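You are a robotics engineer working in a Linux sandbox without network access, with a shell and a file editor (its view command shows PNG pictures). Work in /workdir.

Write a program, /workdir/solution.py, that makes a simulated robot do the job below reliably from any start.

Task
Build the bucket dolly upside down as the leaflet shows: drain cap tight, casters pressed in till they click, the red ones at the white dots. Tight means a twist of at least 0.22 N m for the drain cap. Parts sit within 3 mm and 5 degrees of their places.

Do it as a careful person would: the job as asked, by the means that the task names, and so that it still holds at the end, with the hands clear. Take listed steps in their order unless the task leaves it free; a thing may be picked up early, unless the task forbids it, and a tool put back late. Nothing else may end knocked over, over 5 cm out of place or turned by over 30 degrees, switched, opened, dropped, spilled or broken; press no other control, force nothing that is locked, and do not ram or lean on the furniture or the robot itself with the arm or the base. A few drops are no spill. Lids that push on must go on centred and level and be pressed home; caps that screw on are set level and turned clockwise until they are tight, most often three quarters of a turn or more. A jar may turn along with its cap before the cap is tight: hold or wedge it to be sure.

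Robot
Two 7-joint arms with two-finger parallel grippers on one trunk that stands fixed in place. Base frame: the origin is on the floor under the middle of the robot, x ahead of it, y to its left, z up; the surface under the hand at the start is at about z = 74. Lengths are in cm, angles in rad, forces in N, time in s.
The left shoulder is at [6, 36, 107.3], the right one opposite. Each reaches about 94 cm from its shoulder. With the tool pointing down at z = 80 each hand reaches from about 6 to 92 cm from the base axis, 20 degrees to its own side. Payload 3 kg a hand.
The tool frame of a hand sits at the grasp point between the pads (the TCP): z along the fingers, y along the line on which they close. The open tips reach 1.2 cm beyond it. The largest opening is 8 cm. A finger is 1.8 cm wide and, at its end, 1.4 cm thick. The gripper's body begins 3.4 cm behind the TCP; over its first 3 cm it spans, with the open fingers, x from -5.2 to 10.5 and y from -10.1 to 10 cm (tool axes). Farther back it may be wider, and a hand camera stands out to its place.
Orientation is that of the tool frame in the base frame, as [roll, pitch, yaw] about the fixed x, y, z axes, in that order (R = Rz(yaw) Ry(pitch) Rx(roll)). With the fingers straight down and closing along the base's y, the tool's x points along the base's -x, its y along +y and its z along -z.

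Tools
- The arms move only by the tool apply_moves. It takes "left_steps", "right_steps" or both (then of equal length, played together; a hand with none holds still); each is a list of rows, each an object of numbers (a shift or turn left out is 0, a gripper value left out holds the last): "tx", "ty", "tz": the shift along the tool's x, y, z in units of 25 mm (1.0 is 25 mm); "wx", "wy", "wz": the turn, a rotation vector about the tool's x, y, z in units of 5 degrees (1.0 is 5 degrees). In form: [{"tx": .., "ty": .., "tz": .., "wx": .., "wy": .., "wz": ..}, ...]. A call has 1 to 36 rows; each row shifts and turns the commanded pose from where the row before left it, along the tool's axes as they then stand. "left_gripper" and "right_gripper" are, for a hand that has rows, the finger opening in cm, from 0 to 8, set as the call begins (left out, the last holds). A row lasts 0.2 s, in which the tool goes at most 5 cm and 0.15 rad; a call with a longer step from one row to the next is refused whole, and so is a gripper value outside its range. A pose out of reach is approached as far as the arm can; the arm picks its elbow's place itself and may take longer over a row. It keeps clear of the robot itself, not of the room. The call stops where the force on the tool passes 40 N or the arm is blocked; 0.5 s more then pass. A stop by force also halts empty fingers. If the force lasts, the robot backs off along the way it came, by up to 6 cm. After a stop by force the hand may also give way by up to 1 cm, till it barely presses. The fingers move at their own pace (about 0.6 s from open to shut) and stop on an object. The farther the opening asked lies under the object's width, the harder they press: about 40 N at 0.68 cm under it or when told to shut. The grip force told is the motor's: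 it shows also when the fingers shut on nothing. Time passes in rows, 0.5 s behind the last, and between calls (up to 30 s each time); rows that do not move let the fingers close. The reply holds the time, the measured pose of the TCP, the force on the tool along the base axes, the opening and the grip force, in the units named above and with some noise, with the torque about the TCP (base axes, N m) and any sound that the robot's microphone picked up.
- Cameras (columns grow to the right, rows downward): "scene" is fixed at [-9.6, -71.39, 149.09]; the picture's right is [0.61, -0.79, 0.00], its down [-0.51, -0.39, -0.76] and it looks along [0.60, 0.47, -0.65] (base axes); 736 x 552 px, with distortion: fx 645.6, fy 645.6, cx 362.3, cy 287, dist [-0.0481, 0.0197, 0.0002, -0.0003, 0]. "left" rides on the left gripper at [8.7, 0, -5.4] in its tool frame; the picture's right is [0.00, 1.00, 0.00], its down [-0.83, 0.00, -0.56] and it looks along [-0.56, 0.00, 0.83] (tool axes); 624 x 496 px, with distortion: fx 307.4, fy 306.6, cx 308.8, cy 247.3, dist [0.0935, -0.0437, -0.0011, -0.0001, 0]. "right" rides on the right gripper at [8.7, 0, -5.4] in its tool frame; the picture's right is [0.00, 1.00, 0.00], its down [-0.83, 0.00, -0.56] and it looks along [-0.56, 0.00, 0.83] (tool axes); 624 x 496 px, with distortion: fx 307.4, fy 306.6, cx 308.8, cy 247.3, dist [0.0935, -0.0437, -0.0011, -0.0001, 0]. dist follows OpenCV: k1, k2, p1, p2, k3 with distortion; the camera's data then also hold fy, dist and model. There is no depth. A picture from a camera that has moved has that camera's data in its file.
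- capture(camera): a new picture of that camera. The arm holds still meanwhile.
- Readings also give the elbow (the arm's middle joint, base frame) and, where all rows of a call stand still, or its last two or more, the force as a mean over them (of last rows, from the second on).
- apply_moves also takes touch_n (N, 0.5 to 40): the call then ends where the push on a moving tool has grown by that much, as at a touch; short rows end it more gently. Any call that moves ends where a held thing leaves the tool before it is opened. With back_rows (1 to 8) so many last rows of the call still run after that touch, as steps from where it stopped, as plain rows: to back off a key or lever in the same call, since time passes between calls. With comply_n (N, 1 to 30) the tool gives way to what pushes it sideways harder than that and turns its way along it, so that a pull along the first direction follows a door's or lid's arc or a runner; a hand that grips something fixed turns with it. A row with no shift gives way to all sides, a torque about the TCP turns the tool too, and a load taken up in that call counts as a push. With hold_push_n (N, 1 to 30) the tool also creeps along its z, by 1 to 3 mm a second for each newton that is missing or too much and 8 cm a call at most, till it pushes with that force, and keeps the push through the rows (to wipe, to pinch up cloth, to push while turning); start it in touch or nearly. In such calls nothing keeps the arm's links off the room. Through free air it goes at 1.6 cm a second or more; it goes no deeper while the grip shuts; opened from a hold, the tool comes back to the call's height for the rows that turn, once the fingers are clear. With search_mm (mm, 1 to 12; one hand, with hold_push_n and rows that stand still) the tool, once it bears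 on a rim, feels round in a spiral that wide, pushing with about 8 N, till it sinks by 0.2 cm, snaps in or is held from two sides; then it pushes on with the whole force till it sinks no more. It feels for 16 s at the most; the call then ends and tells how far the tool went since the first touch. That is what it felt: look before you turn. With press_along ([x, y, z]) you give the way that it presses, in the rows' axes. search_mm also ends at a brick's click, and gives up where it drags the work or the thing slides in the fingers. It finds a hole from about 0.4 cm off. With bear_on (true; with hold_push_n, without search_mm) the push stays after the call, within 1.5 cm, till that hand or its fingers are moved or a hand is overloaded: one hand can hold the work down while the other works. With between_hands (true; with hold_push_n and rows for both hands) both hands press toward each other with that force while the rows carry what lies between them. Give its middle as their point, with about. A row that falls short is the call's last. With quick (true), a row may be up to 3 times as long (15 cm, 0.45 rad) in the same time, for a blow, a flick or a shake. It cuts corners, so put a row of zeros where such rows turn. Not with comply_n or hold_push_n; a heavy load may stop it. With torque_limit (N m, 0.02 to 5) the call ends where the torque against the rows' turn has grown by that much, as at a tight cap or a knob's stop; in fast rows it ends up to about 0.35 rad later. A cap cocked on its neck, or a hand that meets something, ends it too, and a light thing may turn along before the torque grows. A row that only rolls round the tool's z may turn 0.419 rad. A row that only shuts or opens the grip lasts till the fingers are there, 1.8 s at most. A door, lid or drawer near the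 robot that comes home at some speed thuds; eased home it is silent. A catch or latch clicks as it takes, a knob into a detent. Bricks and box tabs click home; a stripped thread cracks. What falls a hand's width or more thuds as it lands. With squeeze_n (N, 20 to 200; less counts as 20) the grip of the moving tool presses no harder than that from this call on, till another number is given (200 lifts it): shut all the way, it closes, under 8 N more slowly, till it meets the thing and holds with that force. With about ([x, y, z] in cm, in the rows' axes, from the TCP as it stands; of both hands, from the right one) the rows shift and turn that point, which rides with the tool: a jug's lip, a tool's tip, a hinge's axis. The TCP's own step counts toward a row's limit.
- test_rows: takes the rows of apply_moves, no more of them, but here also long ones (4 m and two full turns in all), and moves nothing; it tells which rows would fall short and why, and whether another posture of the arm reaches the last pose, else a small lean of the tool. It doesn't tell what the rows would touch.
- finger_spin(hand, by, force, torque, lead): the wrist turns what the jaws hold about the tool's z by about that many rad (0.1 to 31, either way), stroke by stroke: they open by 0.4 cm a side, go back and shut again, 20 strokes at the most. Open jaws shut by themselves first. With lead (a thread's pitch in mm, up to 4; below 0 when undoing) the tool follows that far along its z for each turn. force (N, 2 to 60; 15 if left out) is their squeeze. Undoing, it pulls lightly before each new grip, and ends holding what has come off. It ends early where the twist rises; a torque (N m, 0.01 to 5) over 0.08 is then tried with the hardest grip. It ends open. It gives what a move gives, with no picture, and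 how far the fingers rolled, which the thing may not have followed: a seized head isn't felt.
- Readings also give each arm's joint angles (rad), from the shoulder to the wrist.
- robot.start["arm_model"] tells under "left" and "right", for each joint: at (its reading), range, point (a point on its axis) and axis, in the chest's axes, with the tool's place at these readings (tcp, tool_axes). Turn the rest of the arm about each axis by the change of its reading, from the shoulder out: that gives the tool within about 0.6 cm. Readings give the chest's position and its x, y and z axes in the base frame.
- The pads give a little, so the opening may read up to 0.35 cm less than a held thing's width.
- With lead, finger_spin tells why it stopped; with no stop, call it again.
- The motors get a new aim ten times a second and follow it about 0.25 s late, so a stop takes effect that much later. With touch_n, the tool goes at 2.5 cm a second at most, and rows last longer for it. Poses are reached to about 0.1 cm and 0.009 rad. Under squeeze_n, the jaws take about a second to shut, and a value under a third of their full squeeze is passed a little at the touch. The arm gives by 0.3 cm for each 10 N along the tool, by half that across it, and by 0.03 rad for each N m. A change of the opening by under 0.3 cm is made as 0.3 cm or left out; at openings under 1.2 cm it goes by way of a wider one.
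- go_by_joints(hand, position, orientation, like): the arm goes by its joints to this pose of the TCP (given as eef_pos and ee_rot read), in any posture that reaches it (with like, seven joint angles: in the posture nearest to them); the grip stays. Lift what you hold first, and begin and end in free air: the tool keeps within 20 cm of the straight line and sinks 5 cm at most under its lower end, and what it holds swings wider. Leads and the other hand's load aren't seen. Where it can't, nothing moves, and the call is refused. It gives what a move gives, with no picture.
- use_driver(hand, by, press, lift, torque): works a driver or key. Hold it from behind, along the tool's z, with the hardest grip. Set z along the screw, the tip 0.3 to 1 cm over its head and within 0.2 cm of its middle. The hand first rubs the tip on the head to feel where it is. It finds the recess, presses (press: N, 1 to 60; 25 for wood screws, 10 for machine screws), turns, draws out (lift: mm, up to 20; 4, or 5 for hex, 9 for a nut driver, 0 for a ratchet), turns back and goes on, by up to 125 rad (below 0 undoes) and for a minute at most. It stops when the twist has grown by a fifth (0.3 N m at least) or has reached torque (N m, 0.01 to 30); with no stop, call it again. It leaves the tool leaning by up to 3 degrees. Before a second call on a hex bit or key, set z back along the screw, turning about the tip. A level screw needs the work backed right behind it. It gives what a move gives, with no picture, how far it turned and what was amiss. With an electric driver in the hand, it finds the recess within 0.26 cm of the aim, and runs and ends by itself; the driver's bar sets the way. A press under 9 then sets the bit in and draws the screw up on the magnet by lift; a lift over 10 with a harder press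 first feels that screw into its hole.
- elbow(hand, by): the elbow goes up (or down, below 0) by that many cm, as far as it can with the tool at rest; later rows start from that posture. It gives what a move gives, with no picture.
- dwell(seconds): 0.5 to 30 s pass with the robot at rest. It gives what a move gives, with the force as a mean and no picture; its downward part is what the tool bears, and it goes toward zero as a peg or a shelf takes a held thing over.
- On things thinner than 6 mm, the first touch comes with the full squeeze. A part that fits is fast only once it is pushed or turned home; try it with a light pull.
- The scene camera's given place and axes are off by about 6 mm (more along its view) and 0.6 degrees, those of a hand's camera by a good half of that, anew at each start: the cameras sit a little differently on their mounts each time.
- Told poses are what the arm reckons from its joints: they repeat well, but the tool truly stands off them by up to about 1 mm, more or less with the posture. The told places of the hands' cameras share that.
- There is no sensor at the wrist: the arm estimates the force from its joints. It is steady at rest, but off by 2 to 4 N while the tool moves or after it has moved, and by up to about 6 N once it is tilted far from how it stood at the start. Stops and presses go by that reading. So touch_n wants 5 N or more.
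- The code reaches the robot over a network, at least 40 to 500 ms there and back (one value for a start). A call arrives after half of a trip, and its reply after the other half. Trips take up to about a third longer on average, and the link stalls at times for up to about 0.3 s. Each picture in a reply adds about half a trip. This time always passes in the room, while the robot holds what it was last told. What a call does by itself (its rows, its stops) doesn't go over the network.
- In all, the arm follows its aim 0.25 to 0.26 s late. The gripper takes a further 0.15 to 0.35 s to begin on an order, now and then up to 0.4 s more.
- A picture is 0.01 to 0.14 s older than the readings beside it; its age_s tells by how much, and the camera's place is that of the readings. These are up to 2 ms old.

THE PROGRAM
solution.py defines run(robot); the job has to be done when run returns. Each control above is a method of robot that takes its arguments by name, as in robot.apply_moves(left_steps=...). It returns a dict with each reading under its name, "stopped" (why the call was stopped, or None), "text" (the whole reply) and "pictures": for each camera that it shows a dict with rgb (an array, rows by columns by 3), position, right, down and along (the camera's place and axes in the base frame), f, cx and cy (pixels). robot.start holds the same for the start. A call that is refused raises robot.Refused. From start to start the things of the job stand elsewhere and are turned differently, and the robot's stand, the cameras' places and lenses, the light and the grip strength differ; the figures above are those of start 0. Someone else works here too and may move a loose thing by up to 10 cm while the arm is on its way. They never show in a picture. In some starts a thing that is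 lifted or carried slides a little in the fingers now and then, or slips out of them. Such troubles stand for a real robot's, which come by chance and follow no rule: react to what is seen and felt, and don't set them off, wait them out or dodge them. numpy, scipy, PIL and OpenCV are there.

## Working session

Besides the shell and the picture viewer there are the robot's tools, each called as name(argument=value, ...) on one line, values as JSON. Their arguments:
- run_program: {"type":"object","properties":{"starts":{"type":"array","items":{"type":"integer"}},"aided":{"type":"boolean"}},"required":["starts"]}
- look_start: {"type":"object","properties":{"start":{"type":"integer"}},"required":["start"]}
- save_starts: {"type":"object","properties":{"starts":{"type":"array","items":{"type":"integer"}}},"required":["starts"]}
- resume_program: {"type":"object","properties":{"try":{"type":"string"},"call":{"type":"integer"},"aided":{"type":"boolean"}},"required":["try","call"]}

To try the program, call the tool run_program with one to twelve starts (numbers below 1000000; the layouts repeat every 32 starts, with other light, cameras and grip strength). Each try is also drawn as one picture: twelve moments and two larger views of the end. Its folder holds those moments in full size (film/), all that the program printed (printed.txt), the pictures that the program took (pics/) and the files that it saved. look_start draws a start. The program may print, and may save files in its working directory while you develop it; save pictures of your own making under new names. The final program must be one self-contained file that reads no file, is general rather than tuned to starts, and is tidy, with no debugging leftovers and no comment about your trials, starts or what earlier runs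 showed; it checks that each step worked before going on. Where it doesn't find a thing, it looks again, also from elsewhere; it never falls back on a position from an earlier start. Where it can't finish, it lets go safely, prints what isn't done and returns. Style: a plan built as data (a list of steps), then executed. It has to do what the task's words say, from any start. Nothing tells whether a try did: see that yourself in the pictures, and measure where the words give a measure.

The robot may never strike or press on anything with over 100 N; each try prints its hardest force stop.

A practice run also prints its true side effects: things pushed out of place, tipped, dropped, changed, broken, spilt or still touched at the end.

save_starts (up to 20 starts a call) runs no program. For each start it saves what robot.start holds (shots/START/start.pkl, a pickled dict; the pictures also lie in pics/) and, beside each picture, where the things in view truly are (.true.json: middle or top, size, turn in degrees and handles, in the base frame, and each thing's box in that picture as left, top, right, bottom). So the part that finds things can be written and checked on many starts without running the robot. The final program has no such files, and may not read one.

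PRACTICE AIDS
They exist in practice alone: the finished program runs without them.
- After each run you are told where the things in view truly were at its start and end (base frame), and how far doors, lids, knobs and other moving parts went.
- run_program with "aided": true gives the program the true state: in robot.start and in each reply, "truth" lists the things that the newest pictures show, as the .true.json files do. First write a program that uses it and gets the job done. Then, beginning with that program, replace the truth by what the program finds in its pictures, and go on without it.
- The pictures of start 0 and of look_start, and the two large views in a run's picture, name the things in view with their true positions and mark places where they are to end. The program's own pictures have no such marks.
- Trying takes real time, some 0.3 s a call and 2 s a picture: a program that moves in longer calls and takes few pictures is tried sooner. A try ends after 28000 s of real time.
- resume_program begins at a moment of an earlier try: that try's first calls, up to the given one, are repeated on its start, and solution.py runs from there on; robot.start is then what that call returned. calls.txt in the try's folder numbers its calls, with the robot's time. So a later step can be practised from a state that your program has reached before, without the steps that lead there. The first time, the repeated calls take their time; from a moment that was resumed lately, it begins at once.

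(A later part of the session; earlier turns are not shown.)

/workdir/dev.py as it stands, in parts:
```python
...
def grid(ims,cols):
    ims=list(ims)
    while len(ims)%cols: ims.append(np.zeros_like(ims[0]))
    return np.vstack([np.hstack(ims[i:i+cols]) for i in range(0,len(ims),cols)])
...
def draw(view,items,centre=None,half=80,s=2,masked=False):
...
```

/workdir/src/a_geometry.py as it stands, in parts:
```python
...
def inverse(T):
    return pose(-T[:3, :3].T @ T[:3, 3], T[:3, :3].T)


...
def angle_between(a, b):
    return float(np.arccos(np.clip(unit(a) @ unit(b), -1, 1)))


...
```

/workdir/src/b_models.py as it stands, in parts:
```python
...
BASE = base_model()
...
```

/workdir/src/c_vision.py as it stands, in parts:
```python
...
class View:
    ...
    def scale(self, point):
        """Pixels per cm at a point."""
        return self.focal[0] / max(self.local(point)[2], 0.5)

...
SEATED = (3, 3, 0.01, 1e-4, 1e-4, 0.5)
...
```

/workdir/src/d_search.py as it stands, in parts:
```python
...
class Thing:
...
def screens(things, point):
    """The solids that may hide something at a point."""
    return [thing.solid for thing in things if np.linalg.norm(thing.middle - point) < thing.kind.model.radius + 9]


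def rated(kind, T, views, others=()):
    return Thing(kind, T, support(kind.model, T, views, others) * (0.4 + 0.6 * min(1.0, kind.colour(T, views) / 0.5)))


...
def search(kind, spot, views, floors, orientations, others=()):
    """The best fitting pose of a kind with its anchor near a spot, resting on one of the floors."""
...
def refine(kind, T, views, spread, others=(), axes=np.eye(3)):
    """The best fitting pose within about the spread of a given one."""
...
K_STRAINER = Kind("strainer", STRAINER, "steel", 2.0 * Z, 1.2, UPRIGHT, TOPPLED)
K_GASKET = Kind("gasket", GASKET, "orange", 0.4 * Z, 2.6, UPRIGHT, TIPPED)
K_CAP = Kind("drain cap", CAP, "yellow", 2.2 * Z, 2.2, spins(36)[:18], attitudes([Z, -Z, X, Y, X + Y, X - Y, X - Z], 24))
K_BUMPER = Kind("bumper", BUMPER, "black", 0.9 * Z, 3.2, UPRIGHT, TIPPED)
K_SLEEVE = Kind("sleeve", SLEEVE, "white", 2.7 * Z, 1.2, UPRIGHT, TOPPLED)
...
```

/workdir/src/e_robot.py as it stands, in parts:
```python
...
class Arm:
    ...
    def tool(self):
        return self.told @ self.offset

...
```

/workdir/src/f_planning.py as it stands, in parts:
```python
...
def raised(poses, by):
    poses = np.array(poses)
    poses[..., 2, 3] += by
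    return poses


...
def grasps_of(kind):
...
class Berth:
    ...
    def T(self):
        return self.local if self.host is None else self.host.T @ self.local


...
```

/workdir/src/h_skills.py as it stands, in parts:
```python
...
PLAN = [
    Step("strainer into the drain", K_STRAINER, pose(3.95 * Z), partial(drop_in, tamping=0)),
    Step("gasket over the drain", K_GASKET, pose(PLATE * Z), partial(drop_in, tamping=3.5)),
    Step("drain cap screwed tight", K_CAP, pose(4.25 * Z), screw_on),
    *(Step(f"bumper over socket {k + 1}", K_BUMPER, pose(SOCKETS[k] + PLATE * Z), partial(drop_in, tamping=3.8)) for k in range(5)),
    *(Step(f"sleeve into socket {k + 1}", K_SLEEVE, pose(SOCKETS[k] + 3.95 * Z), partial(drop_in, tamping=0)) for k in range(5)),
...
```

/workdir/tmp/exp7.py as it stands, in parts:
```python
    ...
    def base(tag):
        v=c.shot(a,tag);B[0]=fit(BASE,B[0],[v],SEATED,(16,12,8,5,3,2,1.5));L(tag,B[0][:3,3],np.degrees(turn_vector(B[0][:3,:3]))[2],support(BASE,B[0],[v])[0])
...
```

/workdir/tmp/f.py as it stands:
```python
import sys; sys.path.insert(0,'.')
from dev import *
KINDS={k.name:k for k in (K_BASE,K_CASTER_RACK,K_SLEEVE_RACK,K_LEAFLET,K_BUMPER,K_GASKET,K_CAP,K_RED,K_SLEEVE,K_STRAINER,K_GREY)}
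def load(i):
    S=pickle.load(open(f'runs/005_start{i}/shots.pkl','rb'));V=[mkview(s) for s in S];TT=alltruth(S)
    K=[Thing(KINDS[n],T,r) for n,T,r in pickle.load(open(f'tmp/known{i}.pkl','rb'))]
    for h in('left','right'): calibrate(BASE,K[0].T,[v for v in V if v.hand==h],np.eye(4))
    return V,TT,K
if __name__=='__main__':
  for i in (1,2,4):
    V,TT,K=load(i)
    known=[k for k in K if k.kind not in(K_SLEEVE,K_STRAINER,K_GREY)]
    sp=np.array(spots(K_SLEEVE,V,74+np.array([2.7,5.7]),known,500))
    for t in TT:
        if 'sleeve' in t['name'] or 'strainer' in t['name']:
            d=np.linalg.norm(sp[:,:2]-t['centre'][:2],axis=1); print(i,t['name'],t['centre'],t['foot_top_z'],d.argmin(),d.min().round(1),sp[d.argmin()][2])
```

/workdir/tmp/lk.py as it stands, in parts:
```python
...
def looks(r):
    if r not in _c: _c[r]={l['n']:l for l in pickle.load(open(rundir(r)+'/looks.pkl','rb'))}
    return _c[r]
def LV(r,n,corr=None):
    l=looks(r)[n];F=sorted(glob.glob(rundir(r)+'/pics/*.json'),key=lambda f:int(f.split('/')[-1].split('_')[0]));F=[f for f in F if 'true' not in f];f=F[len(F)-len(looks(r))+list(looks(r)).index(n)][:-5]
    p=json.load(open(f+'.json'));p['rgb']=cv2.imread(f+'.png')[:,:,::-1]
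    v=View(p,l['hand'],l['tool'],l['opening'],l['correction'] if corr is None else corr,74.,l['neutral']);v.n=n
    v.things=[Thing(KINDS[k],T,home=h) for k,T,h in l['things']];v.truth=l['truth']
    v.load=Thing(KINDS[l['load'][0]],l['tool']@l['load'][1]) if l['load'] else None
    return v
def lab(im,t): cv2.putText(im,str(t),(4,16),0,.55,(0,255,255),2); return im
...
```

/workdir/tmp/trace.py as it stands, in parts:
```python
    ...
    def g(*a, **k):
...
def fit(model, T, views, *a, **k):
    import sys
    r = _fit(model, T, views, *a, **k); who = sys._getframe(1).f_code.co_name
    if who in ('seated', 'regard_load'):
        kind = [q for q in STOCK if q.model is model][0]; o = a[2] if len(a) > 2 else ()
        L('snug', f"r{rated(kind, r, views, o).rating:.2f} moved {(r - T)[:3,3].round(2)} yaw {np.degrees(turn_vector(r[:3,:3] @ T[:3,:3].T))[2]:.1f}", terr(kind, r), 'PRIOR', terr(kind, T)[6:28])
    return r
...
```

```bash
cd /workdir && cat tmp/trace.py tmp/cs.py tmp/ed.py tmp/xp.sh tmp/v.sh; ls runs
```

```text
# ---- development trace
import pickle, time, traceback, json
np.set_printoptions(precision=2, suppress=True, linewidth=220)
_log = open('log.txt', 'w'); _S = dict(n=0, cell=None, depth=0, looks=[], truth=[], t0=time.time())
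def L(*a): print(f"{_S['n']:4d}", ' ' * _S['depth'], *a, file=_log, flush=True)
def fmt(T): return f"{T[:3,3].round(2).tolist()} up{T[:3,2].round(2).tolist()} yaw{np.degrees(np.arctan2(T[1,0],T[0,0])):.1f}"
NAMES={'bumper':'rubber bumper','sleeve':'caster sleeve','strainer':'drain strainer','gasket':'drain gasket','drain cap':'drain cap','grey caster':'plain caster','red caster':'braked caster','base':'base'}
def terr(kind, T):
    c = apply(T, kind.model.middle)
    tr = [t for t in _S['truth'] if NAMES.get(kind.name, '?') in t['name']]
    if not tr: return ''
    t = min(tr, key=lambda t: np.linalg.norm(c - t['centre']))
    if kind in CASTERS: P = apply(T, kind.model.points); c = (P.min(0) + P.max(0)) / 2; c = apply(T, kind.model.middle)
    return f"TRUTH d{(c - t['centre']).round(2).tolist()} tilt{t['tilt']} yaw{t['yaw']}" if np.linalg.norm(c - t['centre']) < 12 else ''
_call = Cell.call
def call(self, name, **k):
    _S['cell'] = self; _S['n'] += 1
    if _S['n'] > _S.get('n0', 0) + 1000: raise SystemError('too many calls')
    r = _call(self, name, **k)
    if name == 'capture':
        _S['truth'] = r.get('truth') or []
        return r
    h = 'left' if 'left_steps' in k or k.get('hand') == 'left' else 'right'
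    txt = ';'.join(l for l in r['text'].split('\n') if not l.startswith(('left_', 'right_', 'chest', 'time', 'stops so', 'left joints', 'right joints')))
    opts = {a: (round(b, 2) if isinstance(b, float) else b) for a, b in k.items() if not a.endswith('steps') and a != 'press_along'}
    L(f". {h[0]}{len(k.get(h+'_steps', []))}", opts or '', f"p{r[h+'_eef_pos']} F{r[h+'_ft_force']} Mz{r[h+'_moment'][2]} w{r[h+'_gripper_width']} t{r['time']}", f"q{np.round(r[h+'_joint angles'],1).tolist()}".replace(' ','') if len(k.get(h+'_steps', [])) > 2 and 'touch_n' not in k else '', txt.replace('the force on the tool changed by as much as was asked','TOUCH').split('; the commanded')[0][:200], ' '.join(l for l in r['text'].split('\n') if 'heard' in l))
    return r
Cell.call = call
_look = Arm.look
def look(self):
    v = _look(self)
    _S['looks'].append(dict(n=_S['n'], hand=self.side, tool=self.tool, opening=self.opening, correction=self.correction, neutral=self.neutral, truth=_S['truth'],
        load=(self.load.kind.name, self.inside) if self.load else None, things=[(t.kind.name, t.T, t.home) for t in self.cell.things]))
    pickle.dump(_S['looks'], open('looks.pkl', 'wb'))
    v.n = _S['n']; L('look', self.side, self.tool[:3, 3].round(1))
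    return v
Arm.look = look
def wrap(owner, name, before=None, after=None):
    f = getattr(owner, name) if owner else globals()[name]
    def g(*a, **k):
        if before: L(f"{name}:", before(*a, **k))
        _S['depth'] += 1
        try: r = f(*a, **k)
        except Mishap as m:
            if not getattr(m, 'told', 0): L('MISHAP', m); m.told = 1
            raise
        finally: _S['depth'] -= 1
        if after: L(f"{name} =", after(r, *a, **k))
        return r
    setattr(owner, name, g) if owner else globals().__setitem__(name, g)
    return f, g
th = lambda t: f"{t.kind.name} r{t.rating:.2f} {fmt(t.T)} {terr(t.kind, t.T)}" if t else None
lean = lambda T: int(np.degrees(np.arccos(-T[2, 2].clip(-1, 1))))
mv = lambda m: f"{m.thing.kind.name} at {m.thing.middle.round(1)} {m.arm.side} cost {m.cost:.1f} w{m.width:.2f}/{m.wide:.2f} lean {lean(m.thing.T @ m.grasp)},{lean(m.berth.T @ m.goal)} -> {m.berth.host.kind.name if m.berth.host else 'table'} {m.berth.T[:3,3].round(1)}"
wrap(None, 'refine', after=lambda r, kind, T, *a, **k: f'base {r.rating:.2f} {r.T[:2,3]}' if kind is K_BASE else th(r) + f" moved {(r.T - T)[:3,3].round(2)} {np.degrees(turn_vector(r.T[:3,:3] @ T[:3,:3].T)).round(1)}")
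wrap(None, 'find_all', after=lambda r, kind, *a, **k: f"{kind.name} " + ' '.join(f"{t.middle.round(0)}r{t.rating:.2f}" for t in r))
wrap(None, 'calibrate', after=lambda r, m, T, views, *a: f"{fmt(r[0])} C{r[1][:3,3].round(2)} {np.degrees(turn_vector(r[1][:3,:3])).round(2)} {np.array([support(m, r[0], [v]) for v in views])}")
wrap(Cell, 'find_floor', after=lambda r, *a: th(r)); wrap(Cell, 'find_leaflet', after=lambda r, *a: th(r))
def _b(c, floor, views): _S['T'] = floor.T; return floor.kind.name
wrap(Cell, 'refit', after=lambda r, c, floor, views: f"{fmt(floor.T)} s{support(floor.kind.model, floor.T, views, [t.solid for t in c.things if t.berth] + [(a.load.kind.model, a.held) for a in c.arms if a.load]):.2f}")
wrap(Cell, 'locate', after=lambda r, c, t, v: f"{r} {th(t)}")
wrap(Cell, 'examine', before=lambda c, t: th(t), after=lambda r, *a: th(r))
wrap(Cell, 'seek', before=lambda c: [(k.name, c.missing(k)) for k in STOCK if c.missing(k)])
wrap(None, 'sighted', before=lambda c, m: mv(m), after=lambda r, *a: r)
for _n in ('take', 'enter', 'set_down'): wrap(None, _n, before=lambda *a: '')
wrap(None, 'tamp', before=lambda *a: '', after=lambda r, *a: r); wrap(None, 'put_away', before=lambda *a: '')
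def _b(arm, views, *a): _S['in'] = arm.inside; return 'PRIOR ' + terr(arm.load.kind, arm.held)[6:]
wrap(None, 'regard_load', before=_b, after=lambda r, arm, v, *a: f"in tool: d{(apply(arm.inside, arm.load.kind.model.middle) - apply(_S['in'], arm.load.kind.model.middle)).round(2)} {np.degrees(turn_vector(arm.inside[:3,:3] @ _S['in'][:3,:3].T)).round(1)}")
wrap(None, 'finger_offset', after=lambda r, *a: r[:3, 3].round(3)); wrap(Cell, 'unwind', before=lambda c, a: a.side)
wrap(None, 'aim', after=lambda r, c, m, *a: fmt(r) + ' HELD ' + terr(m.arm.load.kind, m.arm.held)[6:] * bool(m.berth.host))
wrap(None, 'seated', after=lambda r, *a: r)
_fit = fit
def fit(model, T, views, *a, **k):
    import sys
    r = _fit(model, T, views, *a, **k); who = sys._getframe(1).f_code.co_name
    if who in ('seated', 'regard_load'):
        kind = [q for q in STOCK if q.model is model][0]; o = a[2] if len(a) > 2 else ()
        L('snug', f"r{rated(kind, r, views, o).rating:.2f} moved {(r - T)[:3,3].round(2)} yaw {np.degrees(turn_vector(r[:3,:3] @ T[:3,:3].T))[2]:.1f}", terr(kind, r), 'PRIOR', terr(kind, T)[6:28])
    return r
wrap(None, 'run_down', after=lambda r, *a: r); wrap(None, 'tighten', after=lambda r, *a: r)
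def _step(c, s):
    pickle.dump(dict(n=_S['n'], task=s.task, things=[(t.kind.name, t.T, t.rating, t.berth.local if t.berth else None, t.home) for t in c.things], arms=[(a.correction, a.neutral, a.offset) for a in c.arms], span=c.span), open(f"state{_S['n']:04d}.pkl", 'wb'))
    return f"===== {s.task}  real {time.time() - _S['t0']:.0f}s cpu {time.process_time():.0f}s"
wrap(None, 'carry_out', before=_step)
wrap(None, 'lay_out', before=lambda c: '=====')
_run = run
def run(robot):
    try:
        if RESUME:
            st = pickle.loads(RESUME); _S['n'] = _S['n0'] = st['n']
            kinds = {k.name: k for k in FLOORS + (K_LEAFLET,) + tuple(STOCK)}
            def bearings(cell):
                cell.things = [Thing(kinds[n], T, r, b, home) for n, T, r, b, home in st['things']]
                cell.base = cell.things[0]
                for t in cell.things: t.berth = None if t.berth is None else Berth(t.berth, cell.base)
                for a, s in zip(cell.arms, st['arms']): a.correction, a.neutral, a.offset = (*s, pose())[:3]
                cell.note_span(); cell.span = st.get('span', cell.span)
            globals()['get_bearings'] = lambda c: bearings(c) or True; globals()['lay_out'] = lambda c: True
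            _persist = persist; skip = [s.task for s in PLAN[:[s.task for s in PLAN].index(st['task'])]]
            globals()['persist'] = lambda c, n, f, *a: True if a and a[0].task in skip else _persist(c, n, f, *a)
        if STOP:
            _co = carry_out
            def co(c, s):
                if s.task.startswith(STOP): raise SystemError('stop')
                return _co(c, s)
            globals()['carry_out'] = co
        _run(robot)
    except Exception:
        L(traceback.format_exc()); print(traceback.format_exc()[-200:])
    L(f"end real {time.time() - _S['t0']:.0f}s cpu {time.process_time():.0f}s rss {__import__('resource').getrusage(0).ru_maxrss // 1000}")
import sys; sys.path.insert(0,'/workdir/tmp')
from lk import *
np.set_printoptions(precision=2,suppress=True,linewidth=200)
class Rb:
    start={f'{h}_{k}':v for h,s in (('left',1),('right',-1)) for k,v in (('eef_pos',[56,60*s,110]),('ee_rot',[np.pi,0,np.pi]),('gripper_width',8),('joint angles',[0]*7))}
def CS(run,n=None):
    f=sorted(glob.glob(f'/workdir/runs/{run}/state*.pkl'))[-1] if n is None else f'/workdir/runs/{run}/state{n:04d}.pkl'
    st=pickle.load(open(f,'rb'));c=Cell(Rb())
    c.things=[Thing(KINDS[k],T,r,b,h) for k,T,r,b,h in st['things']];c.base=c.things[0]
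    for t in c.things: t.berth=None if t.berth is None else Berth(t.berth,c.base)
    c.span=st['span'];c.step=[s for s in PLAN if s.task==st['task']][0];c.seat=Berth(c.step.seat,c.base)
    return c
lean=lambda T:int(np.degrees(np.arccos(-T[2,2].clip(-1,1))))
def mv(m): return f"{m.thing.kind.name} at {m.thing.middle.round(1)} {m.arm.side} cost {m.cost:.1f} w{m.width:.2f}/{m.wide:.2f} lean {lean(m.thing.T @ m.grasp)},{lean(m.berth.T @ m.goal)} -> {m.berth.host.kind.name if m.berth.host else 'table'} {m.berth.T[:3,3].round(1)}"
def top(c,marks=(),size=700):
    R=Relief(c.things,74.);h=R.grown[150:500,200:900,0]
    im=cv2.applyColorMap(((h-74).clip(0,14)/14*255).astype(np.uint8)[::-1,::-1].copy(),cv2.COLORMAP_TURBO)
    return im
if __name__=='__main__':
    ims=[]
    for r in sys.argv[1:]:
        c=CS(r);print(r,c.step.task,c.seat.T[:3,3],c.span)
        for t in c.loose:
            if t.kind is c.step.kind:
                P=Planner(c,t);print('  ',t.middle,t.T[:3,2],'take',P.take.min(1),'n',np.isfinite(P.take).sum(1),'covered',P.is_covered(),'seat',P.seat_options(c.seat,False)[0].min(1),'straight',P.seat_options(c.seat,True)[0].min(1),'rests',len(P.rests(0)))
        ims.append(lab(top(c),r))
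    cv2.imwrite('/workdir/tmp/a.png',grid(ims,2))
def sub(f,*pairs):
    f=f if '/' in f else [g for g in __import__('glob').glob('/workdir/src/*.py') if g.split('/')[-1].startswith(f)][0]
    s=open(f).read()
    for a,b in zip(pairs[::2],pairs[1::2]):
        assert s.count(a)==1,(s.count(a),a)
        s=s.replace(a,b)
    open(f,'w').write(s)
def redef(f,name,text):
    """replace a top-level def or a method by name"""
    import re
    f=[g for g in __import__('glob').glob('/workdir/src/*.py') if g.split('/')[-1].startswith(f)][0]
    L=open(f).read().split('\n')
    idx=[i for i,l in enumerate(L) if re.match(rf'\s*def {name}\(',l)]
    assert len(idx)==1,(name,idx)
    i=idx[0];ind=len(L[i])-len(L[i].lstrip());j=i+1
    while j<len(L) and (not L[j].strip() or len(L[j])-len(L[j].lstrip())>ind): j+=1
    while not L[j-1].strip(): j-=1
    new=text.strip('\n').split('\n') if text.strip() else []
    if not new:
        while j<len(L) and not L[j].strip(): j+=1
    L[i:j]=new
    open(f,'w').write('\n'.join(L))
#!/bin/bash
# tmp/xp.sh statefile expfile : dev build whose run restores the state and calls exp(cell)
cd /workdir; ./build.sh dev $1
cat >> solution.py <<'P'

def run(robot):
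    st = pickle.loads(RESUME); _S['n'] = _S['n0'] = st['n']
    kinds = {k.name: k for k in FLOORS + (K_LEAFLET,) + tuple(STOCK)}
    cell = Cell(robot)
    cell.things = [Thing(kinds[n], T, r, b, home) for n, T, r, b, home in st['things']]
    cell.base = cell.things[0]
    for t in cell.things: t.berth = None if t.berth is None else Berth(t.berth, cell.base)
    for a, s in zip(cell.arms, st['arms']): a.correction, a.neutral, a.offset = s
    cell.span = st['span']
    try: exp(cell)
    except Exception: L(traceback.format_exc()); print(traceback.format_exc()[-200:])
def tr(arm, name):
    arm.look()
    for t in _S['truth']:
        if name in t['name']: L('TRUTH', t['name'], t['centre'], 'tilt', t['tilt'], 'yaw', t['yaw'])
P
cat $2 >> solution.py; python3 -m py_compile solution.py
#!/bin/bash
# v.sh RUN from to [grep-v pattern] : compact log
awk -v a=$2 -v b=$3 '$1>=a && $1<=b' /workdir/runs/$1/log.txt | grep -v " look \| refine = base${4:+\|$4}" | sed -e "s/'[a-z]*_gripper'/g/; s/'//g; s/np.float64//g; s/, /,/g; s/  */ /g; s/squeeze_n: 200,//; s/ hand)/)/; s/out of reach,approached as far as the arm can/OOR/" | cut -c1-${W:-200}
003_start0
004_start0
005_start0
005_start1
005_start10
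005_start11
005_start2
005_start3
005_start4
005_start5
005_start6
005_start7
005_start8
005_start9
006_start0
007_start0
008_start0
009_start0
010_start0
011_start0
012_start0
013_start0
014_start0
015_start0
016_start0
017_start0
017_start1
017_start2
018_start0
019_start0
019_start1
019_start2
019_start3
020_start0
020_start1
020_start2
020_start3
021_start2
022_start4
022_start5
022_start6
022_start7
022_start8
022_start9
023_start6
024_start10
024_start11
024_start12
024_start13
024_start14
024_start15
025_start11
026_start6
```

```bash
cd /workdir && cat tmp/lk.py tmp/mock.py | head -90; python3 - <<'P'
import re,glob
from collections import defaultdict
D=defaultdict(list)
for f in sorted(glob.glob('runs/02[0-4]*/log.txt')):
    task=None
    for l in open(f):
        m=re.search(r'===== (\w+)',l)
        if m: task=m.group(1)
        m=re.search(r'snug r([\d.-]+)',l)
        if m: D[task].append((float(m.group(1)),f[5:16],l.split()[0],'tilt'+(re.search(r'tilt([\d.]+)',l).group(1) if 'tilt' in l else '?')))
for k,v in D.items():
    v.sort(); print(k,len(v),'med',v[len(v)//2][0],[x for x in v if x[0]<0.47][:16])
P
```

```text
import sys; sys.path.insert(0,'/workdir')
from dev import *
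KINDS={k.name:k for k in FLOORS+(K_LEAFLET,)+tuple(STOCK)}
def rundir(r): return sorted(glob.glob(f'/workdir/runs/{r}*' if '_' not in str(r) else f'/workdir/runs/{r}'))[-1]
_c={}
def looks(r):
    if r not in _c: _c[r]={l['n']:l for l in pickle.load(open(rundir(r)+'/looks.pkl','rb'))}
    return _c[r]
def LV(r,n,corr=None):
    l=looks(r)[n];F=sorted(glob.glob(rundir(r)+'/pics/*.json'),key=lambda f:int(f.split('/')[-1].split('_')[0]));F=[f for f in F if 'true' not in f];f=F[len(F)-len(looks(r))+list(looks(r)).index(n)][:-5]
    p=json.load(open(f+'.json'));p['rgb']=cv2.imread(f+'.png')[:,:,::-1]
    v=View(p,l['hand'],l['tool'],l['opening'],l['correction'] if corr is None else corr,74.,l['neutral']);v.n=n
    v.things=[Thing(KINDS[k],T,home=h) for k,T,h in l['things']];v.truth=l['truth']
    v.load=Thing(KINDS[l['load'][0]],l['tool']@l['load'][1]) if l['load'] else None
    return v
def lab(im,t): cv2.putText(im,str(t),(4,16),0,.55,(0,255,255),2); return im
if __name__=='__main__':
    # lk.py RUN n[:kind|load|x,y,z][:halfcm] ...
    r=sys.argv[1];ims=[]
    for a in sys.argv[2:]:
        a=a.split(':');v=LV(r,int(a[0]));what=a[1] if len(a)>1 else ''
        items=[t.solid for t in v.things+([v.load] if v.load else []) if t.kind is not K_LEAFLET]
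        if a[-1]=='n': items=[];a=a[:-1]
        if not what: im=cv2.resize(draw(v,items,s=1),(400,400*496//624));im=np.vstack([im,np.zeros((400-im.shape[0],400,3),np.uint8)])
        else:
            c=v.load.middle if what=='load' else np.array(eval(what),float) if ',' in what else min([t for t in v.things if t.kind.name.startswith(what)],key=lambda t:np.linalg.norm(t.middle-v.tool[:3,3])).middle
            h=v.scale(c)*(float(a[2]) if len(a)>2 else 4);im=cv2.resize(draw(v,items,c,h,200/h),(400,400))
        ims.append(lab(im,a[0]))
    cv2.imwrite('/workdir/tmp/a.png',grid(ims,min(4,len(ims))))
# smoke test without pictures: kinematic robot, things from tmp/known, vision stubbed
import sys; sys.path.insert(0,'.'); sys.path.insert(0,'tmp')
import dev; from dev import *
from f import KINDS
class R:
    class Refused(Exception): pass
    def __init__(s):
        s.T={'left':pose((68,5,105),DOWN),'right':pose((43,-53,109),DOWN)};s.w={'left':8,'right':8};s.n=0;s.start=s.rd();s.pic=pickle.load(open('runs/005_start0/shots.pkl','rb'))[0]['pic']
    def rd(s,stop=None):
        d={'stopped':stop,'text':'heard: snap'}
        for h in s.T: d.update({h+'_eef_pos':s.T[h][:3,3].tolist(),h+'_ee_rot':Rotation.from_matrix(s.T[h][:3,:3]).as_euler('xyz').tolist(),h+'_gripper_width':s.w[h],h+'_ft_force':[0,0,0],h+'_moment':[0,0,.6*(s.n%2)],h+'_joint angles':[0]*7})
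        return d
    def apply_moves(s,**k):
        s.n+=1
        for h in s.T:
            for r in k.get(h+'_steps',[]):
                t=np.array([r.get(a,0) for a in('tx','ty','tz')])*2.5;w=np.radians([r.get(a,0)*5 for a in('wx','wy','wz')])
                assert np.linalg.norm(t)<=5 and (np.linalg.norm(w)<=.15 or abs(w[2])<=.419 and not w[:2].any() and not t.any()),(t,w)
                s.T[h]=s.T[h]@pose(t,turn(w))
            if h+'_gripper' in k: s.w[h]=k[h+'_gripper'] or W[0]
        return s.rd('torque' if 'torque_limit' in k else None)
    def dwell(s,**k): return s.rd()
    def capture(s,camera):
        C=s.T[camera]@SIGHT;s.n+=1
        return {**s.rd(),'pictures':{camera:{**s.pic,'position':C[:3,3],'right':C[:3,0],'down':C[:3,1],'along':C[:3,2]}}}
W=[1]
_t=dev.take
def tk(c,m): W[0]=m.width;_t(c,m)
dev.take=tk
dev.refine=lambda kind,T,*a,**k:Thing(kind,T,1);dev.rested=lambda t,*a:t;dev.rated=lambda k,T,*a:Thing(k,T,1);dev.fit=lambda m,T,*a,**k:T
for i in sys.argv[1:]:
    r=R()
    def gb(c):
        c.survey();c.things=[Thing(KINDS[n],T,q) for n,T,q in pickle.load(open(f'tmp/known{i}.pkl','rb'))];c.base=c.things[0];c.note_span()
        c.circle(c.base.middle,30,3,c.base,c.arms[:1],9)
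    dev.get_bearings=lambda c:gb(c) or True;dev.support=lambda *a,**k:1;t0=time.time();dev.run(r);print(i,r.n,time.time()-t0)
strainer 16 med 0.51 [(0.36, '024_start14', '120', 'tilt0'), (0.37, '020_start2/', '87', 'tilt0'), (0.37, '022_start8/', '92', 'tilt0'), (0.44, '020_start3/', '65', 'tilt0')]
gasket 17 med 0.62 [(0.08, '024_start11', '110', 'tilt14'), (0.22, '020_start2/', '116', 'tilt19'), (0.26, '020_start2/', '122', 'tilt16'), (0.28, '022_start8/', '107', 'tilt19'), (0.3, '022_start9/', '111', 'tilt18'), (0.39, '020_start0/', '129', 'tilt0')]
drain 16 med 0.48 [(0.32, '022_start6/', '163', 'tilt?'), (0.37, '024_start10', '176', 'tilt?'), (0.42, '024_start11', '185', 'tilt?'), (0.44, '022_start8/', '192', 'tilt?'), (0.46, '022_start5/', '172', 'tilt?')]
bumper 75 med 0.52 [(0.04, '022_start6/', '269', 'tilt90'), (0.04, '024_start11', '289', 'tilt180'), (0.05, '022_start6/', '264', 'tilt90'), (0.05, '024_start11', '294', 'tilt180'), (0.28, '020_start0/', '241', 'tilt13'), (0.29, '022_start4/', '187', 'tilt12'), (0.35, '024_start13', '192', 'tilt0'), (0.38, '024_start14', '257', 'tilt0'), (0.4, '022_start6/', '249', 'tilt0'), (0.41, '022_start8/', '242', 'tilt0'), (0.41, '024_start14', '288', 'tilt0'), (0.42, '024_start10', '203', 'tilt0'), (0.43, '022_start5/', '187', 'tilt0'), (0.44, '022_start6/', '201', 'tilt0'), (0.44, '024_start15', '246', 'tilt0'), (0.45, '020_start0/', '224', 'tilt0')]
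sleeve 64 med 0.75 [(0.39, '024_start14', '390', 'tilt0'), (0.41, '024_start11', '346', 'tilt0'), (0.43, '020_start3/', '297', 'tilt0'), (0.45, '024_start15', '374', 'tilt0'), (0.46, '022_start8/', '431', 'tilt0')]
```

```bash
cd /workdir && cat > tmp/snug.py <<'P'
import sys,re; sys.path.insert(0,'/workdir/tmp')
from lk import *
np.set_printoptions(precision=2,suppress=True,linewidth=200)
KN={'strainer':K_STRAINER,'gasket':K_GASKET,'drain':K_CAP,'bumper':K_BUMPER,'sleeve':K_SLEEVE}
for f in sorted(glob.glob('/workdir/runs/02[0-4]*/log.txt')):
    run=f.split('/')[-2];task=None
    for l in open(f):
        m=re.search(r'===== (.*?)  real',l)
        if m: task=m.group(1)
        m=re.search(r'snug r([\d.-]+)',l)
        if m and float(m.group(1))<0.425 and task.split()[0] in KN:
            n=int(l.split()[0]);n=max(k for k in looks(run) if k<=n);v=LV(run,n);kind=KN[task.split()[0]]
            step=[s for s in PLAN if s.task==task][0];base=v.things[0]
            seat=base.T@step.seat
            t=min([t for t in v.things if t.kind is kind],key=lambda t:np.linalg.norm((t.T-seat)[:3,3]))
            oth=[o for o in v.things if o is not t]
            B=fit(BASE,base.T,[v],SEATED,(10,6,4,3,2,1.5),[o.solid for o in v.things if o.home or o is t]);d=B@inverse(base.T)
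            for o in v.things:
                if o is base or o.home or o is t: o.T=d@o.T
            others=screens(oth,t.middle)
            s=rated(kind,fit(kind.model,t.T,[v],(0.025,0.025,0.03,1e-4,1e-4,0.1),(5,3,2),others),[v],others)
            fr=max((refine(kind,raised(t.T,h),[v],(0.4,0.4,0.5,0.2,0.2,0.2),others) for h in (0.5,1.7)),key=lambda t:t.rating)
            tl=re.search(r'tilt([\d.]+)',l)
            print(run,n,kind.name,'true tilt',tl and tl.group(1),f'snug {s.rating:.2f} free {fr.rating:.2f}',fr.middle-t.middle,f'{np.degrees(angle_between(fr.T[:3,2],Z)):.0f}')
P
OMP_NUM_THREADS=1 python3 tmp/snug.py
```

```text
020_start0 129 gasket true tilt 0 snug 0.39 free 0.78 [-0.13  0.05  0.  ] 4
020_start0 241 bumper true tilt 13 snug 0.28 free 0.59 [ 0.11 -0.05  1.46] 13
020_start2 87 strainer true tilt 0 snug 0.37 free 0.49 [-0.07 -0.04  0.15] 2
020_start2 116 gasket true tilt 19 snug 0.22 free 0.83 [0.01 0.08 1.4 ] 18
020_start2 122 gasket true tilt 16 snug 0.26 free 0.76 [0.05 0.02 1.32] 17
022_start4 187 bumper true tilt 12 snug 0.16 free 0.72 [ 0.44 -0.34  1.45] 12
022_start6 163 drain cap true tilt None snug 0.32 free 0.42 [-0.06 -0.08  0.17] 2
022_start6 249 bumper true tilt 0 snug 0.41 free 0.63 [ 0.19 -0.01 -0.25] 2
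022_start6 264 bumper true tilt 90 snug 0.05 free 0.22 [ 0.28 -0.72 -0.12] 21
022_start6 269 bumper true tilt 90 snug 0.04 free 0.21 [ 0.26 -0.36 -0.23] 16
022_start8 92 strainer true tilt 0 snug 0.37 free 0.50 [ 0.02 -0.01  0.09] 2
022_start8 107 gasket true tilt 19 snug 0.28 free 0.76 [ 0.06 -0.01  1.49] 20
022_start8 242 bumper true tilt 0 snug 0.41 free 0.57 [-0.01 -0.01 -0.  ] 27
022_start9 111 gasket true tilt 18 snug 0.30 free 0.82 [-0.   -0.06  1.36] 18
024_start10 176 drain cap true tilt None snug 0.38 free 0.35 [-0.2  -0.21  0.19] 3
024_start10 203 bumper true tilt 0 snug 0.42 free 0.63 [ 0.12  0.03 -0.15] 1
024_start11 110 gasket true tilt 14 snug 0.08 free 0.31 [ 0.5   0.81 -0.49] 30
024_start11 185 drain cap true tilt None snug 0.42 free 0.48 [0.1  0.03 0.15] 1
024_start11 289 bumper true tilt 180 snug 0.05 free 0.19 [ 0.04 -0.22  0.66] 22
024_start11 294 bumper true tilt 180 snug 0.04 free 0.14 [-0.32  0.13  2.04] 21
024_start11 346 sleeve true tilt 0 snug 0.42 free 0.51 [-0.2  -0.06  0.28] 0
024_start13 192 bumper true tilt 0 snug 0.35 free 0.58 [ 0.11  0.03 -0.05] 0
024_start14 120 strainer true tilt 0 snug 0.36 free 0.42 [0.05 0.03 0.09] 4
024_start14 257 bumper true tilt 0 snug 0.38 free 0.67 [ 0.11  0.08 -0.08] 1
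024_start14 288 bumper true tilt 0 snug 0.41 free 0.67 [0.02 0.1  0.03] 1
024_start14 390 sleeve true tilt 0 snug 0.39 free 0.87 [0.07 0.09 0.16] 3
```

```bash
cd /workdir && for r in 025_start11 026_start6; do echo $r; grep "look \|TRUTH\| g\b\|gripper" runs/$r/log.txt | sed -e "s/'[a-z]*_gripper'/g/; s/'//g; s/, /,/g" | cut -c1-130 | tail -24; done; ls tmp/x*.py | tail -5
```

```text
025_start11
  94  look right [63.9 -2.7 81.7]
  94  TRUTH drain gasket [62.8,-0.4,80.7] tilt 2 yaw -94.0
  96  look right [63.9 -2.7 85.3]
  96  TRUTH drain gasket [62.8,-0.4,84.2] tilt 2 yaw -94.0
  98  look right [63.9 -2.7 85.2]
  98  TRUTH drain gasket [62.8,-0.7,79.8] tilt 37 yaw -99.0
  99  . r1 {squeeze_n: 200,g: 3.0} p[63.98,-2.64,85.16] F[0.0,1.2,-1.5] Mz-0.1 w3.0 t311.6   
 100  look right [63.9 -2.7 85.2]
 100  TRUTH drain gasket [62.8,-0.7,79.8] tilt 37 yaw -99.0
026_start6
  94  look right [ 63.8 -15.   81.8]
  94  TRUTH 565.4 rubber bumper [66.5,-14.4,80.4] tilt 2 [ 63.77 -14.99  81.76] [-0.99 -0.15  0.  ]
  96  look right [ 63.8 -15.   81.8]
  96  TRUTH 566.9 rubber bumper [66.5,-14.4,80.4] tilt 2 [ 63.77 -14.99  81.77] [-0.99 -0.15 -0.  ]
  98  look right [ 63.8 -15.   81.8]
  98  TRUTH 568.2 rubber bumper [66.4,-14.4,78.2] tilt 0 [ 63.79 -14.98  81.79] [-0.99 -0.15 -0.  ]
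 100  look right [ 63.8 -15.   81.8]
 100  TRUTH 569.6 rubber bumper [66.4,-14.4,78.2] tilt 0 [ 63.78 -14.98  81.78] [-0.99 -0.15 -0.  ]
 102  look right [ 63.8 -15.   81.8]
 102  TRUTH 571.0 rubber bumper [66.4,-14.4,78.2] tilt 0 [ 63.78 -14.98  81.78] [-0.99 -0.15 -0.  ]
 104  look right [ 63.8 -15.   81.8]
 104  TRUTH 572.3 rubber bumper [66.4,-14.4,78.2] tilt 0 [ 63.78 -14.98  81.78] [-0.99 -0.15 -0.  ]
 106  look right [ 63.8 -15.   81.8]
 106  TRUTH 573.7 rubber bumper [66.4,-14.4,78.2] tilt 0 [ 63.78 -14.98  81.78] [-0.99 -0.15 -0.  ]
tmp/x1.py
```

```bash
cd /workdir && cat > tmp/cl.py <<'P'
import sys; sys.path.insert(0,'/workdir/tmp')
from lk import *
np.set_printoptions(precision=2,suppress=True,linewidth=200)
ims=[]
for run,kind,ns in (('025_start11',K_GASKET,(94,96,98)),('026_start6',K_BUMPER,(94,96,98,100))):
    for n in ns:
        v=LV(run,n)
        t=min([t for t in v.things if t.kind is kind]+([v.load] if v.load else []),key=lambda t:np.linalg.norm((t.T-v.tool)[:3,3]))
        others=screens([o for o in v.things if o is not t],t.middle)
        t0=time.time();f=refine(kind,t.T,[v],(0.35,0.35,0.15,0.05,0.05,0.1),others)
        print(run,n,v.opening,t.middle,f'r{f.rating:.2f}',f.middle-t.middle,f'{np.degrees(angle_between(f.T[:3,2],Z)):.0f}',round(time.time()-t0,2))
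        h=v.scale(t.middle)*4.5;ims.append(lab(cv2.resize(draw(v,[f.solid],t.middle,h,150/h),(300,300)),n))
cv2.imwrite('/workdir/tmp/a.png',grid(ims,4))
P
OMP_NUM_THREADS=1 python3 tmp/cl.py; grep -v "look\|TRUTH" runs/026_start6/log.txt | tail -14 | cut -c1-150
```

```text
  95  . r0 {'seconds': 0.5} p[63.76, -14.91, 81.71] F[-1.8, -0.5, -0.4] Mz0.08 w2.52 t566.9   
  97  . r0 {'seconds': 0.5} p[63.78, -14.9, 81.73] F[-0.5, 0.2, 0.0] Mz0.07 w2.52 t568.2   
  99  . r0 {'seconds': 0.5} p[63.77, -14.9, 81.72] F[-0.5, -0.1, 0.1] Mz0.06 w2.52 t569.6   
 101  . r0 {'seconds': 0.5} p[63.77, -14.9, 81.72] F[-0.6, 0.1, 0.0] Mz0.06 w2.52 t571.0   
 103  . r0 {'seconds': 0.5} p[63.77, -14.9, 81.72] F[-0.4, 0.0, 0.0] Mz0.08 w2.52 t572.3   
 105  . r0 {'seconds': 0.5} p[63.77, -14.9, 81.72] F[-0.6, -0.1, 0.1] Mz0.06 w2.52 t573.7   
 107  . r0 {'seconds': 0.5} p[63.77, -14.9, 81.72] F[-0.4, -0.1, 0.1] Mz0.08 w2.52 t575.0   Traceback (most recent call last):
  File "/workdir/tmp/cl.py", line 11, in <module>
    print(run,n,v.opening,t.middle,f'r{f.rating:.2f}',f.middle-t.middle,f'{np.degrees(angle_between(f.T[:3,2],Z)):.0f}',round(time.time()-t0,2))
                ^^^^^^^^^
AttributeError: 'View' object has no attribute 'opening'
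```

View /workdir/tmp/a.png

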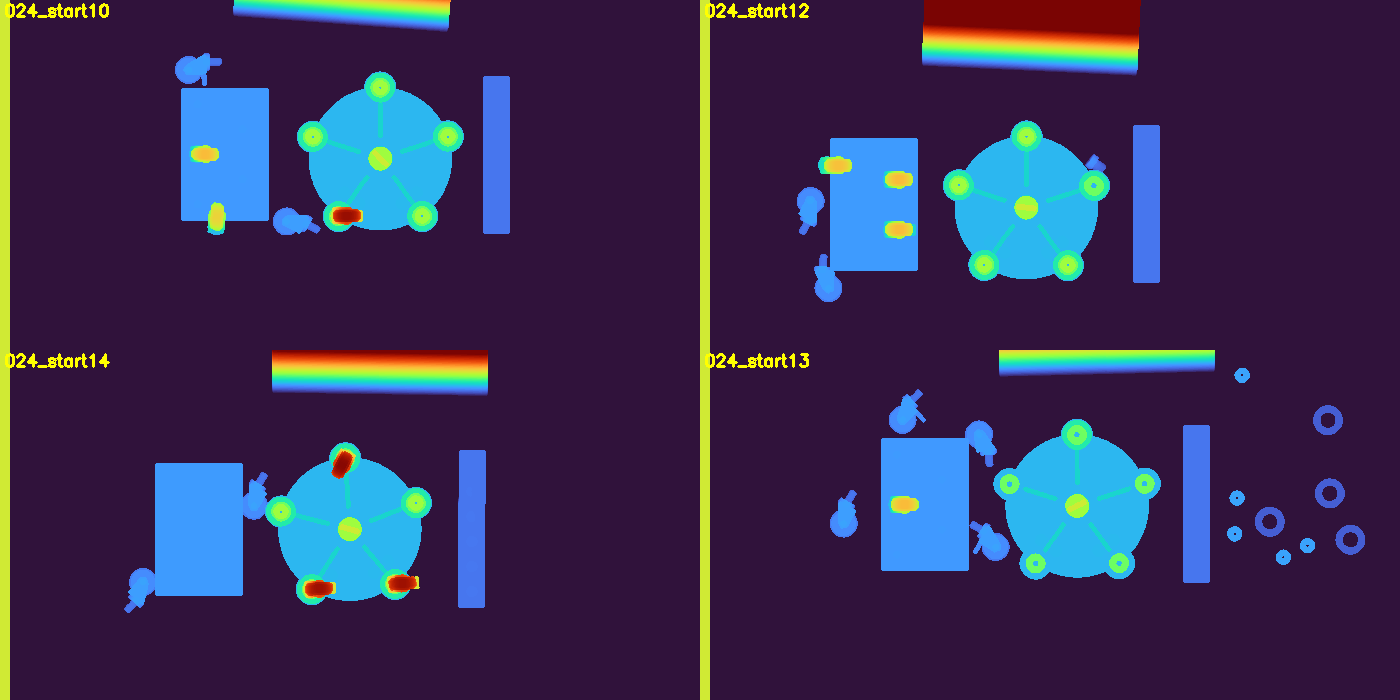

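```bash
cd /workdir && sed -i 's/v.opening,/looks(run)[n]["opening"],/' tmp/cl.py && OMP_NUM_THREADS=1 python3 tmp/cl.py
```

```text
025_start11 94 2.1 [ 66.79 -41.06  74.4 ] r0.00 [0. 0. 0.] 0 0.19
025_start11 96 2.1 [ 66.79 -41.06  74.4 ] r0.00 [0. 0. 0.] 0 0.08
025_start11 98 2.1 [ 66.79 -41.06  74.4 ] r0.00 [0. 0. 0.] 0 0.08
026_start6 94 2.52 [ 70.09 -29.59  74.76] r0.00 [0. 0. 0.] 0 0.18
026_start6 96 2.52 [ 70.09 -29.59  74.76] r0.00 [0. 0. 0.] 0 0.08
026_start6 98 2.52 [ 70.09 -29.59  74.76] r0.00 [0. 0. 0.] 0 0.08
026_start6 100 2.52 [ 70.09 -29.59  74.76] r0.00 [0. 0. 0.] 0 0.08
```

View /workdir/tmp/a.png

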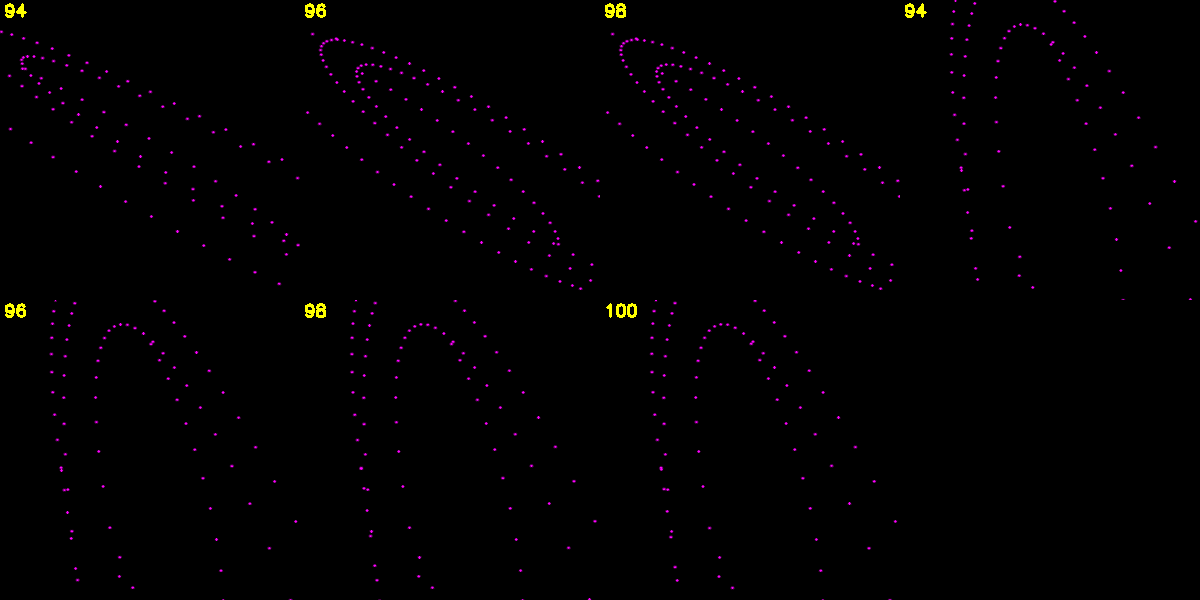

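```bash
cd /workdir && cat > tmp/cl.py <<'P'
import sys; sys.path.insert(0,'/workdir/tmp')
from lk import *
np.set_printoptions(precision=2,suppress=True,linewidth=200)
ims=[]
for run,kind,ns in (('025_start11',K_GASKET,(94,96,98)),('026_start6',K_BUMPER,(94,96,98,100))):
    for n in ns:
        v=LV(run,n);g=grasps_of(kind);g=g[g.straight]
        tr=min((x['centre'] for x in v.truth if kind.name in x['name']),key=lambda c:np.linalg.norm(c-v.tool[:3,3]))
        t=min((Thing(kind,v.tool@inverse(q)) for q in g.tool),key=lambda t:np.linalg.norm(t.middle-tr))
        others=screens([o for o in v.things if o.kind is not kind],t.middle)
        t0=time.time();f=refine(kind,t.T,[v],(0.35,0.35,0.15,0.05,0.05,0.1),others)
        print(run,n,looks(run)[n]["opening"],t.middle,tr,f'r{f.rating:.2f}',f.middle-t.middle,f'{np.degrees(angle_between(f.T[:3,2],Z)):.0f}',round(time.time()-t0,2))
        h=v.scale(t.middle)*4.5;ims.append(lab(cv2.resize(draw(v,[f.solid],t.middle,h,150/h),(300,300)),n))
cv2.imwrite('/workdir/tmp/a.png',grid(ims,4))
P
OMP_NUM_THREADS=1 python3 tmp/cl.py
```

```text
025_start11 94 2.1 [63.   -1.12 80.69] [62.8, -0.4, 80.7] r0.72 [-0.16  0.66  0.03] 3 0.29
025_start11 96 2.1 [63.02 -1.12 84.21] [62.8, -0.4, 84.2] r0.75 [-0.22  0.63  0.04] 2 0.12
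025_start11 98 2.1 [63.02 -1.12 84.19] [62.8, -0.7, 79.8] r0.06 [ 0.01 -0.61 -0.08] 3 0.12
026_start6 94 2.52 [ 65.83 -14.45  80.64] [66.5, -14.4, 80.4] r0.27 [ 1.08 -0.48 -0.16] 7 0.29
026_start6 96 2.52 [ 65.84 -14.45  80.66] [66.5, -14.4, 80.4] r0.28 [ 1.01 -0.4  -0.22] 8 0.12
026_start6 98 2.52 [ 65.86 -14.44  80.68] [66.4, -14.4, 78.2] r0.04 [-0.42  0.85  0.09] 7 0.17
026_start6 100 2.52 [ 65.85 -14.44  80.67] [66.4, -14.4, 78.2] r0.07 [-0.31 -0.19  0.26] 5 0.16
```

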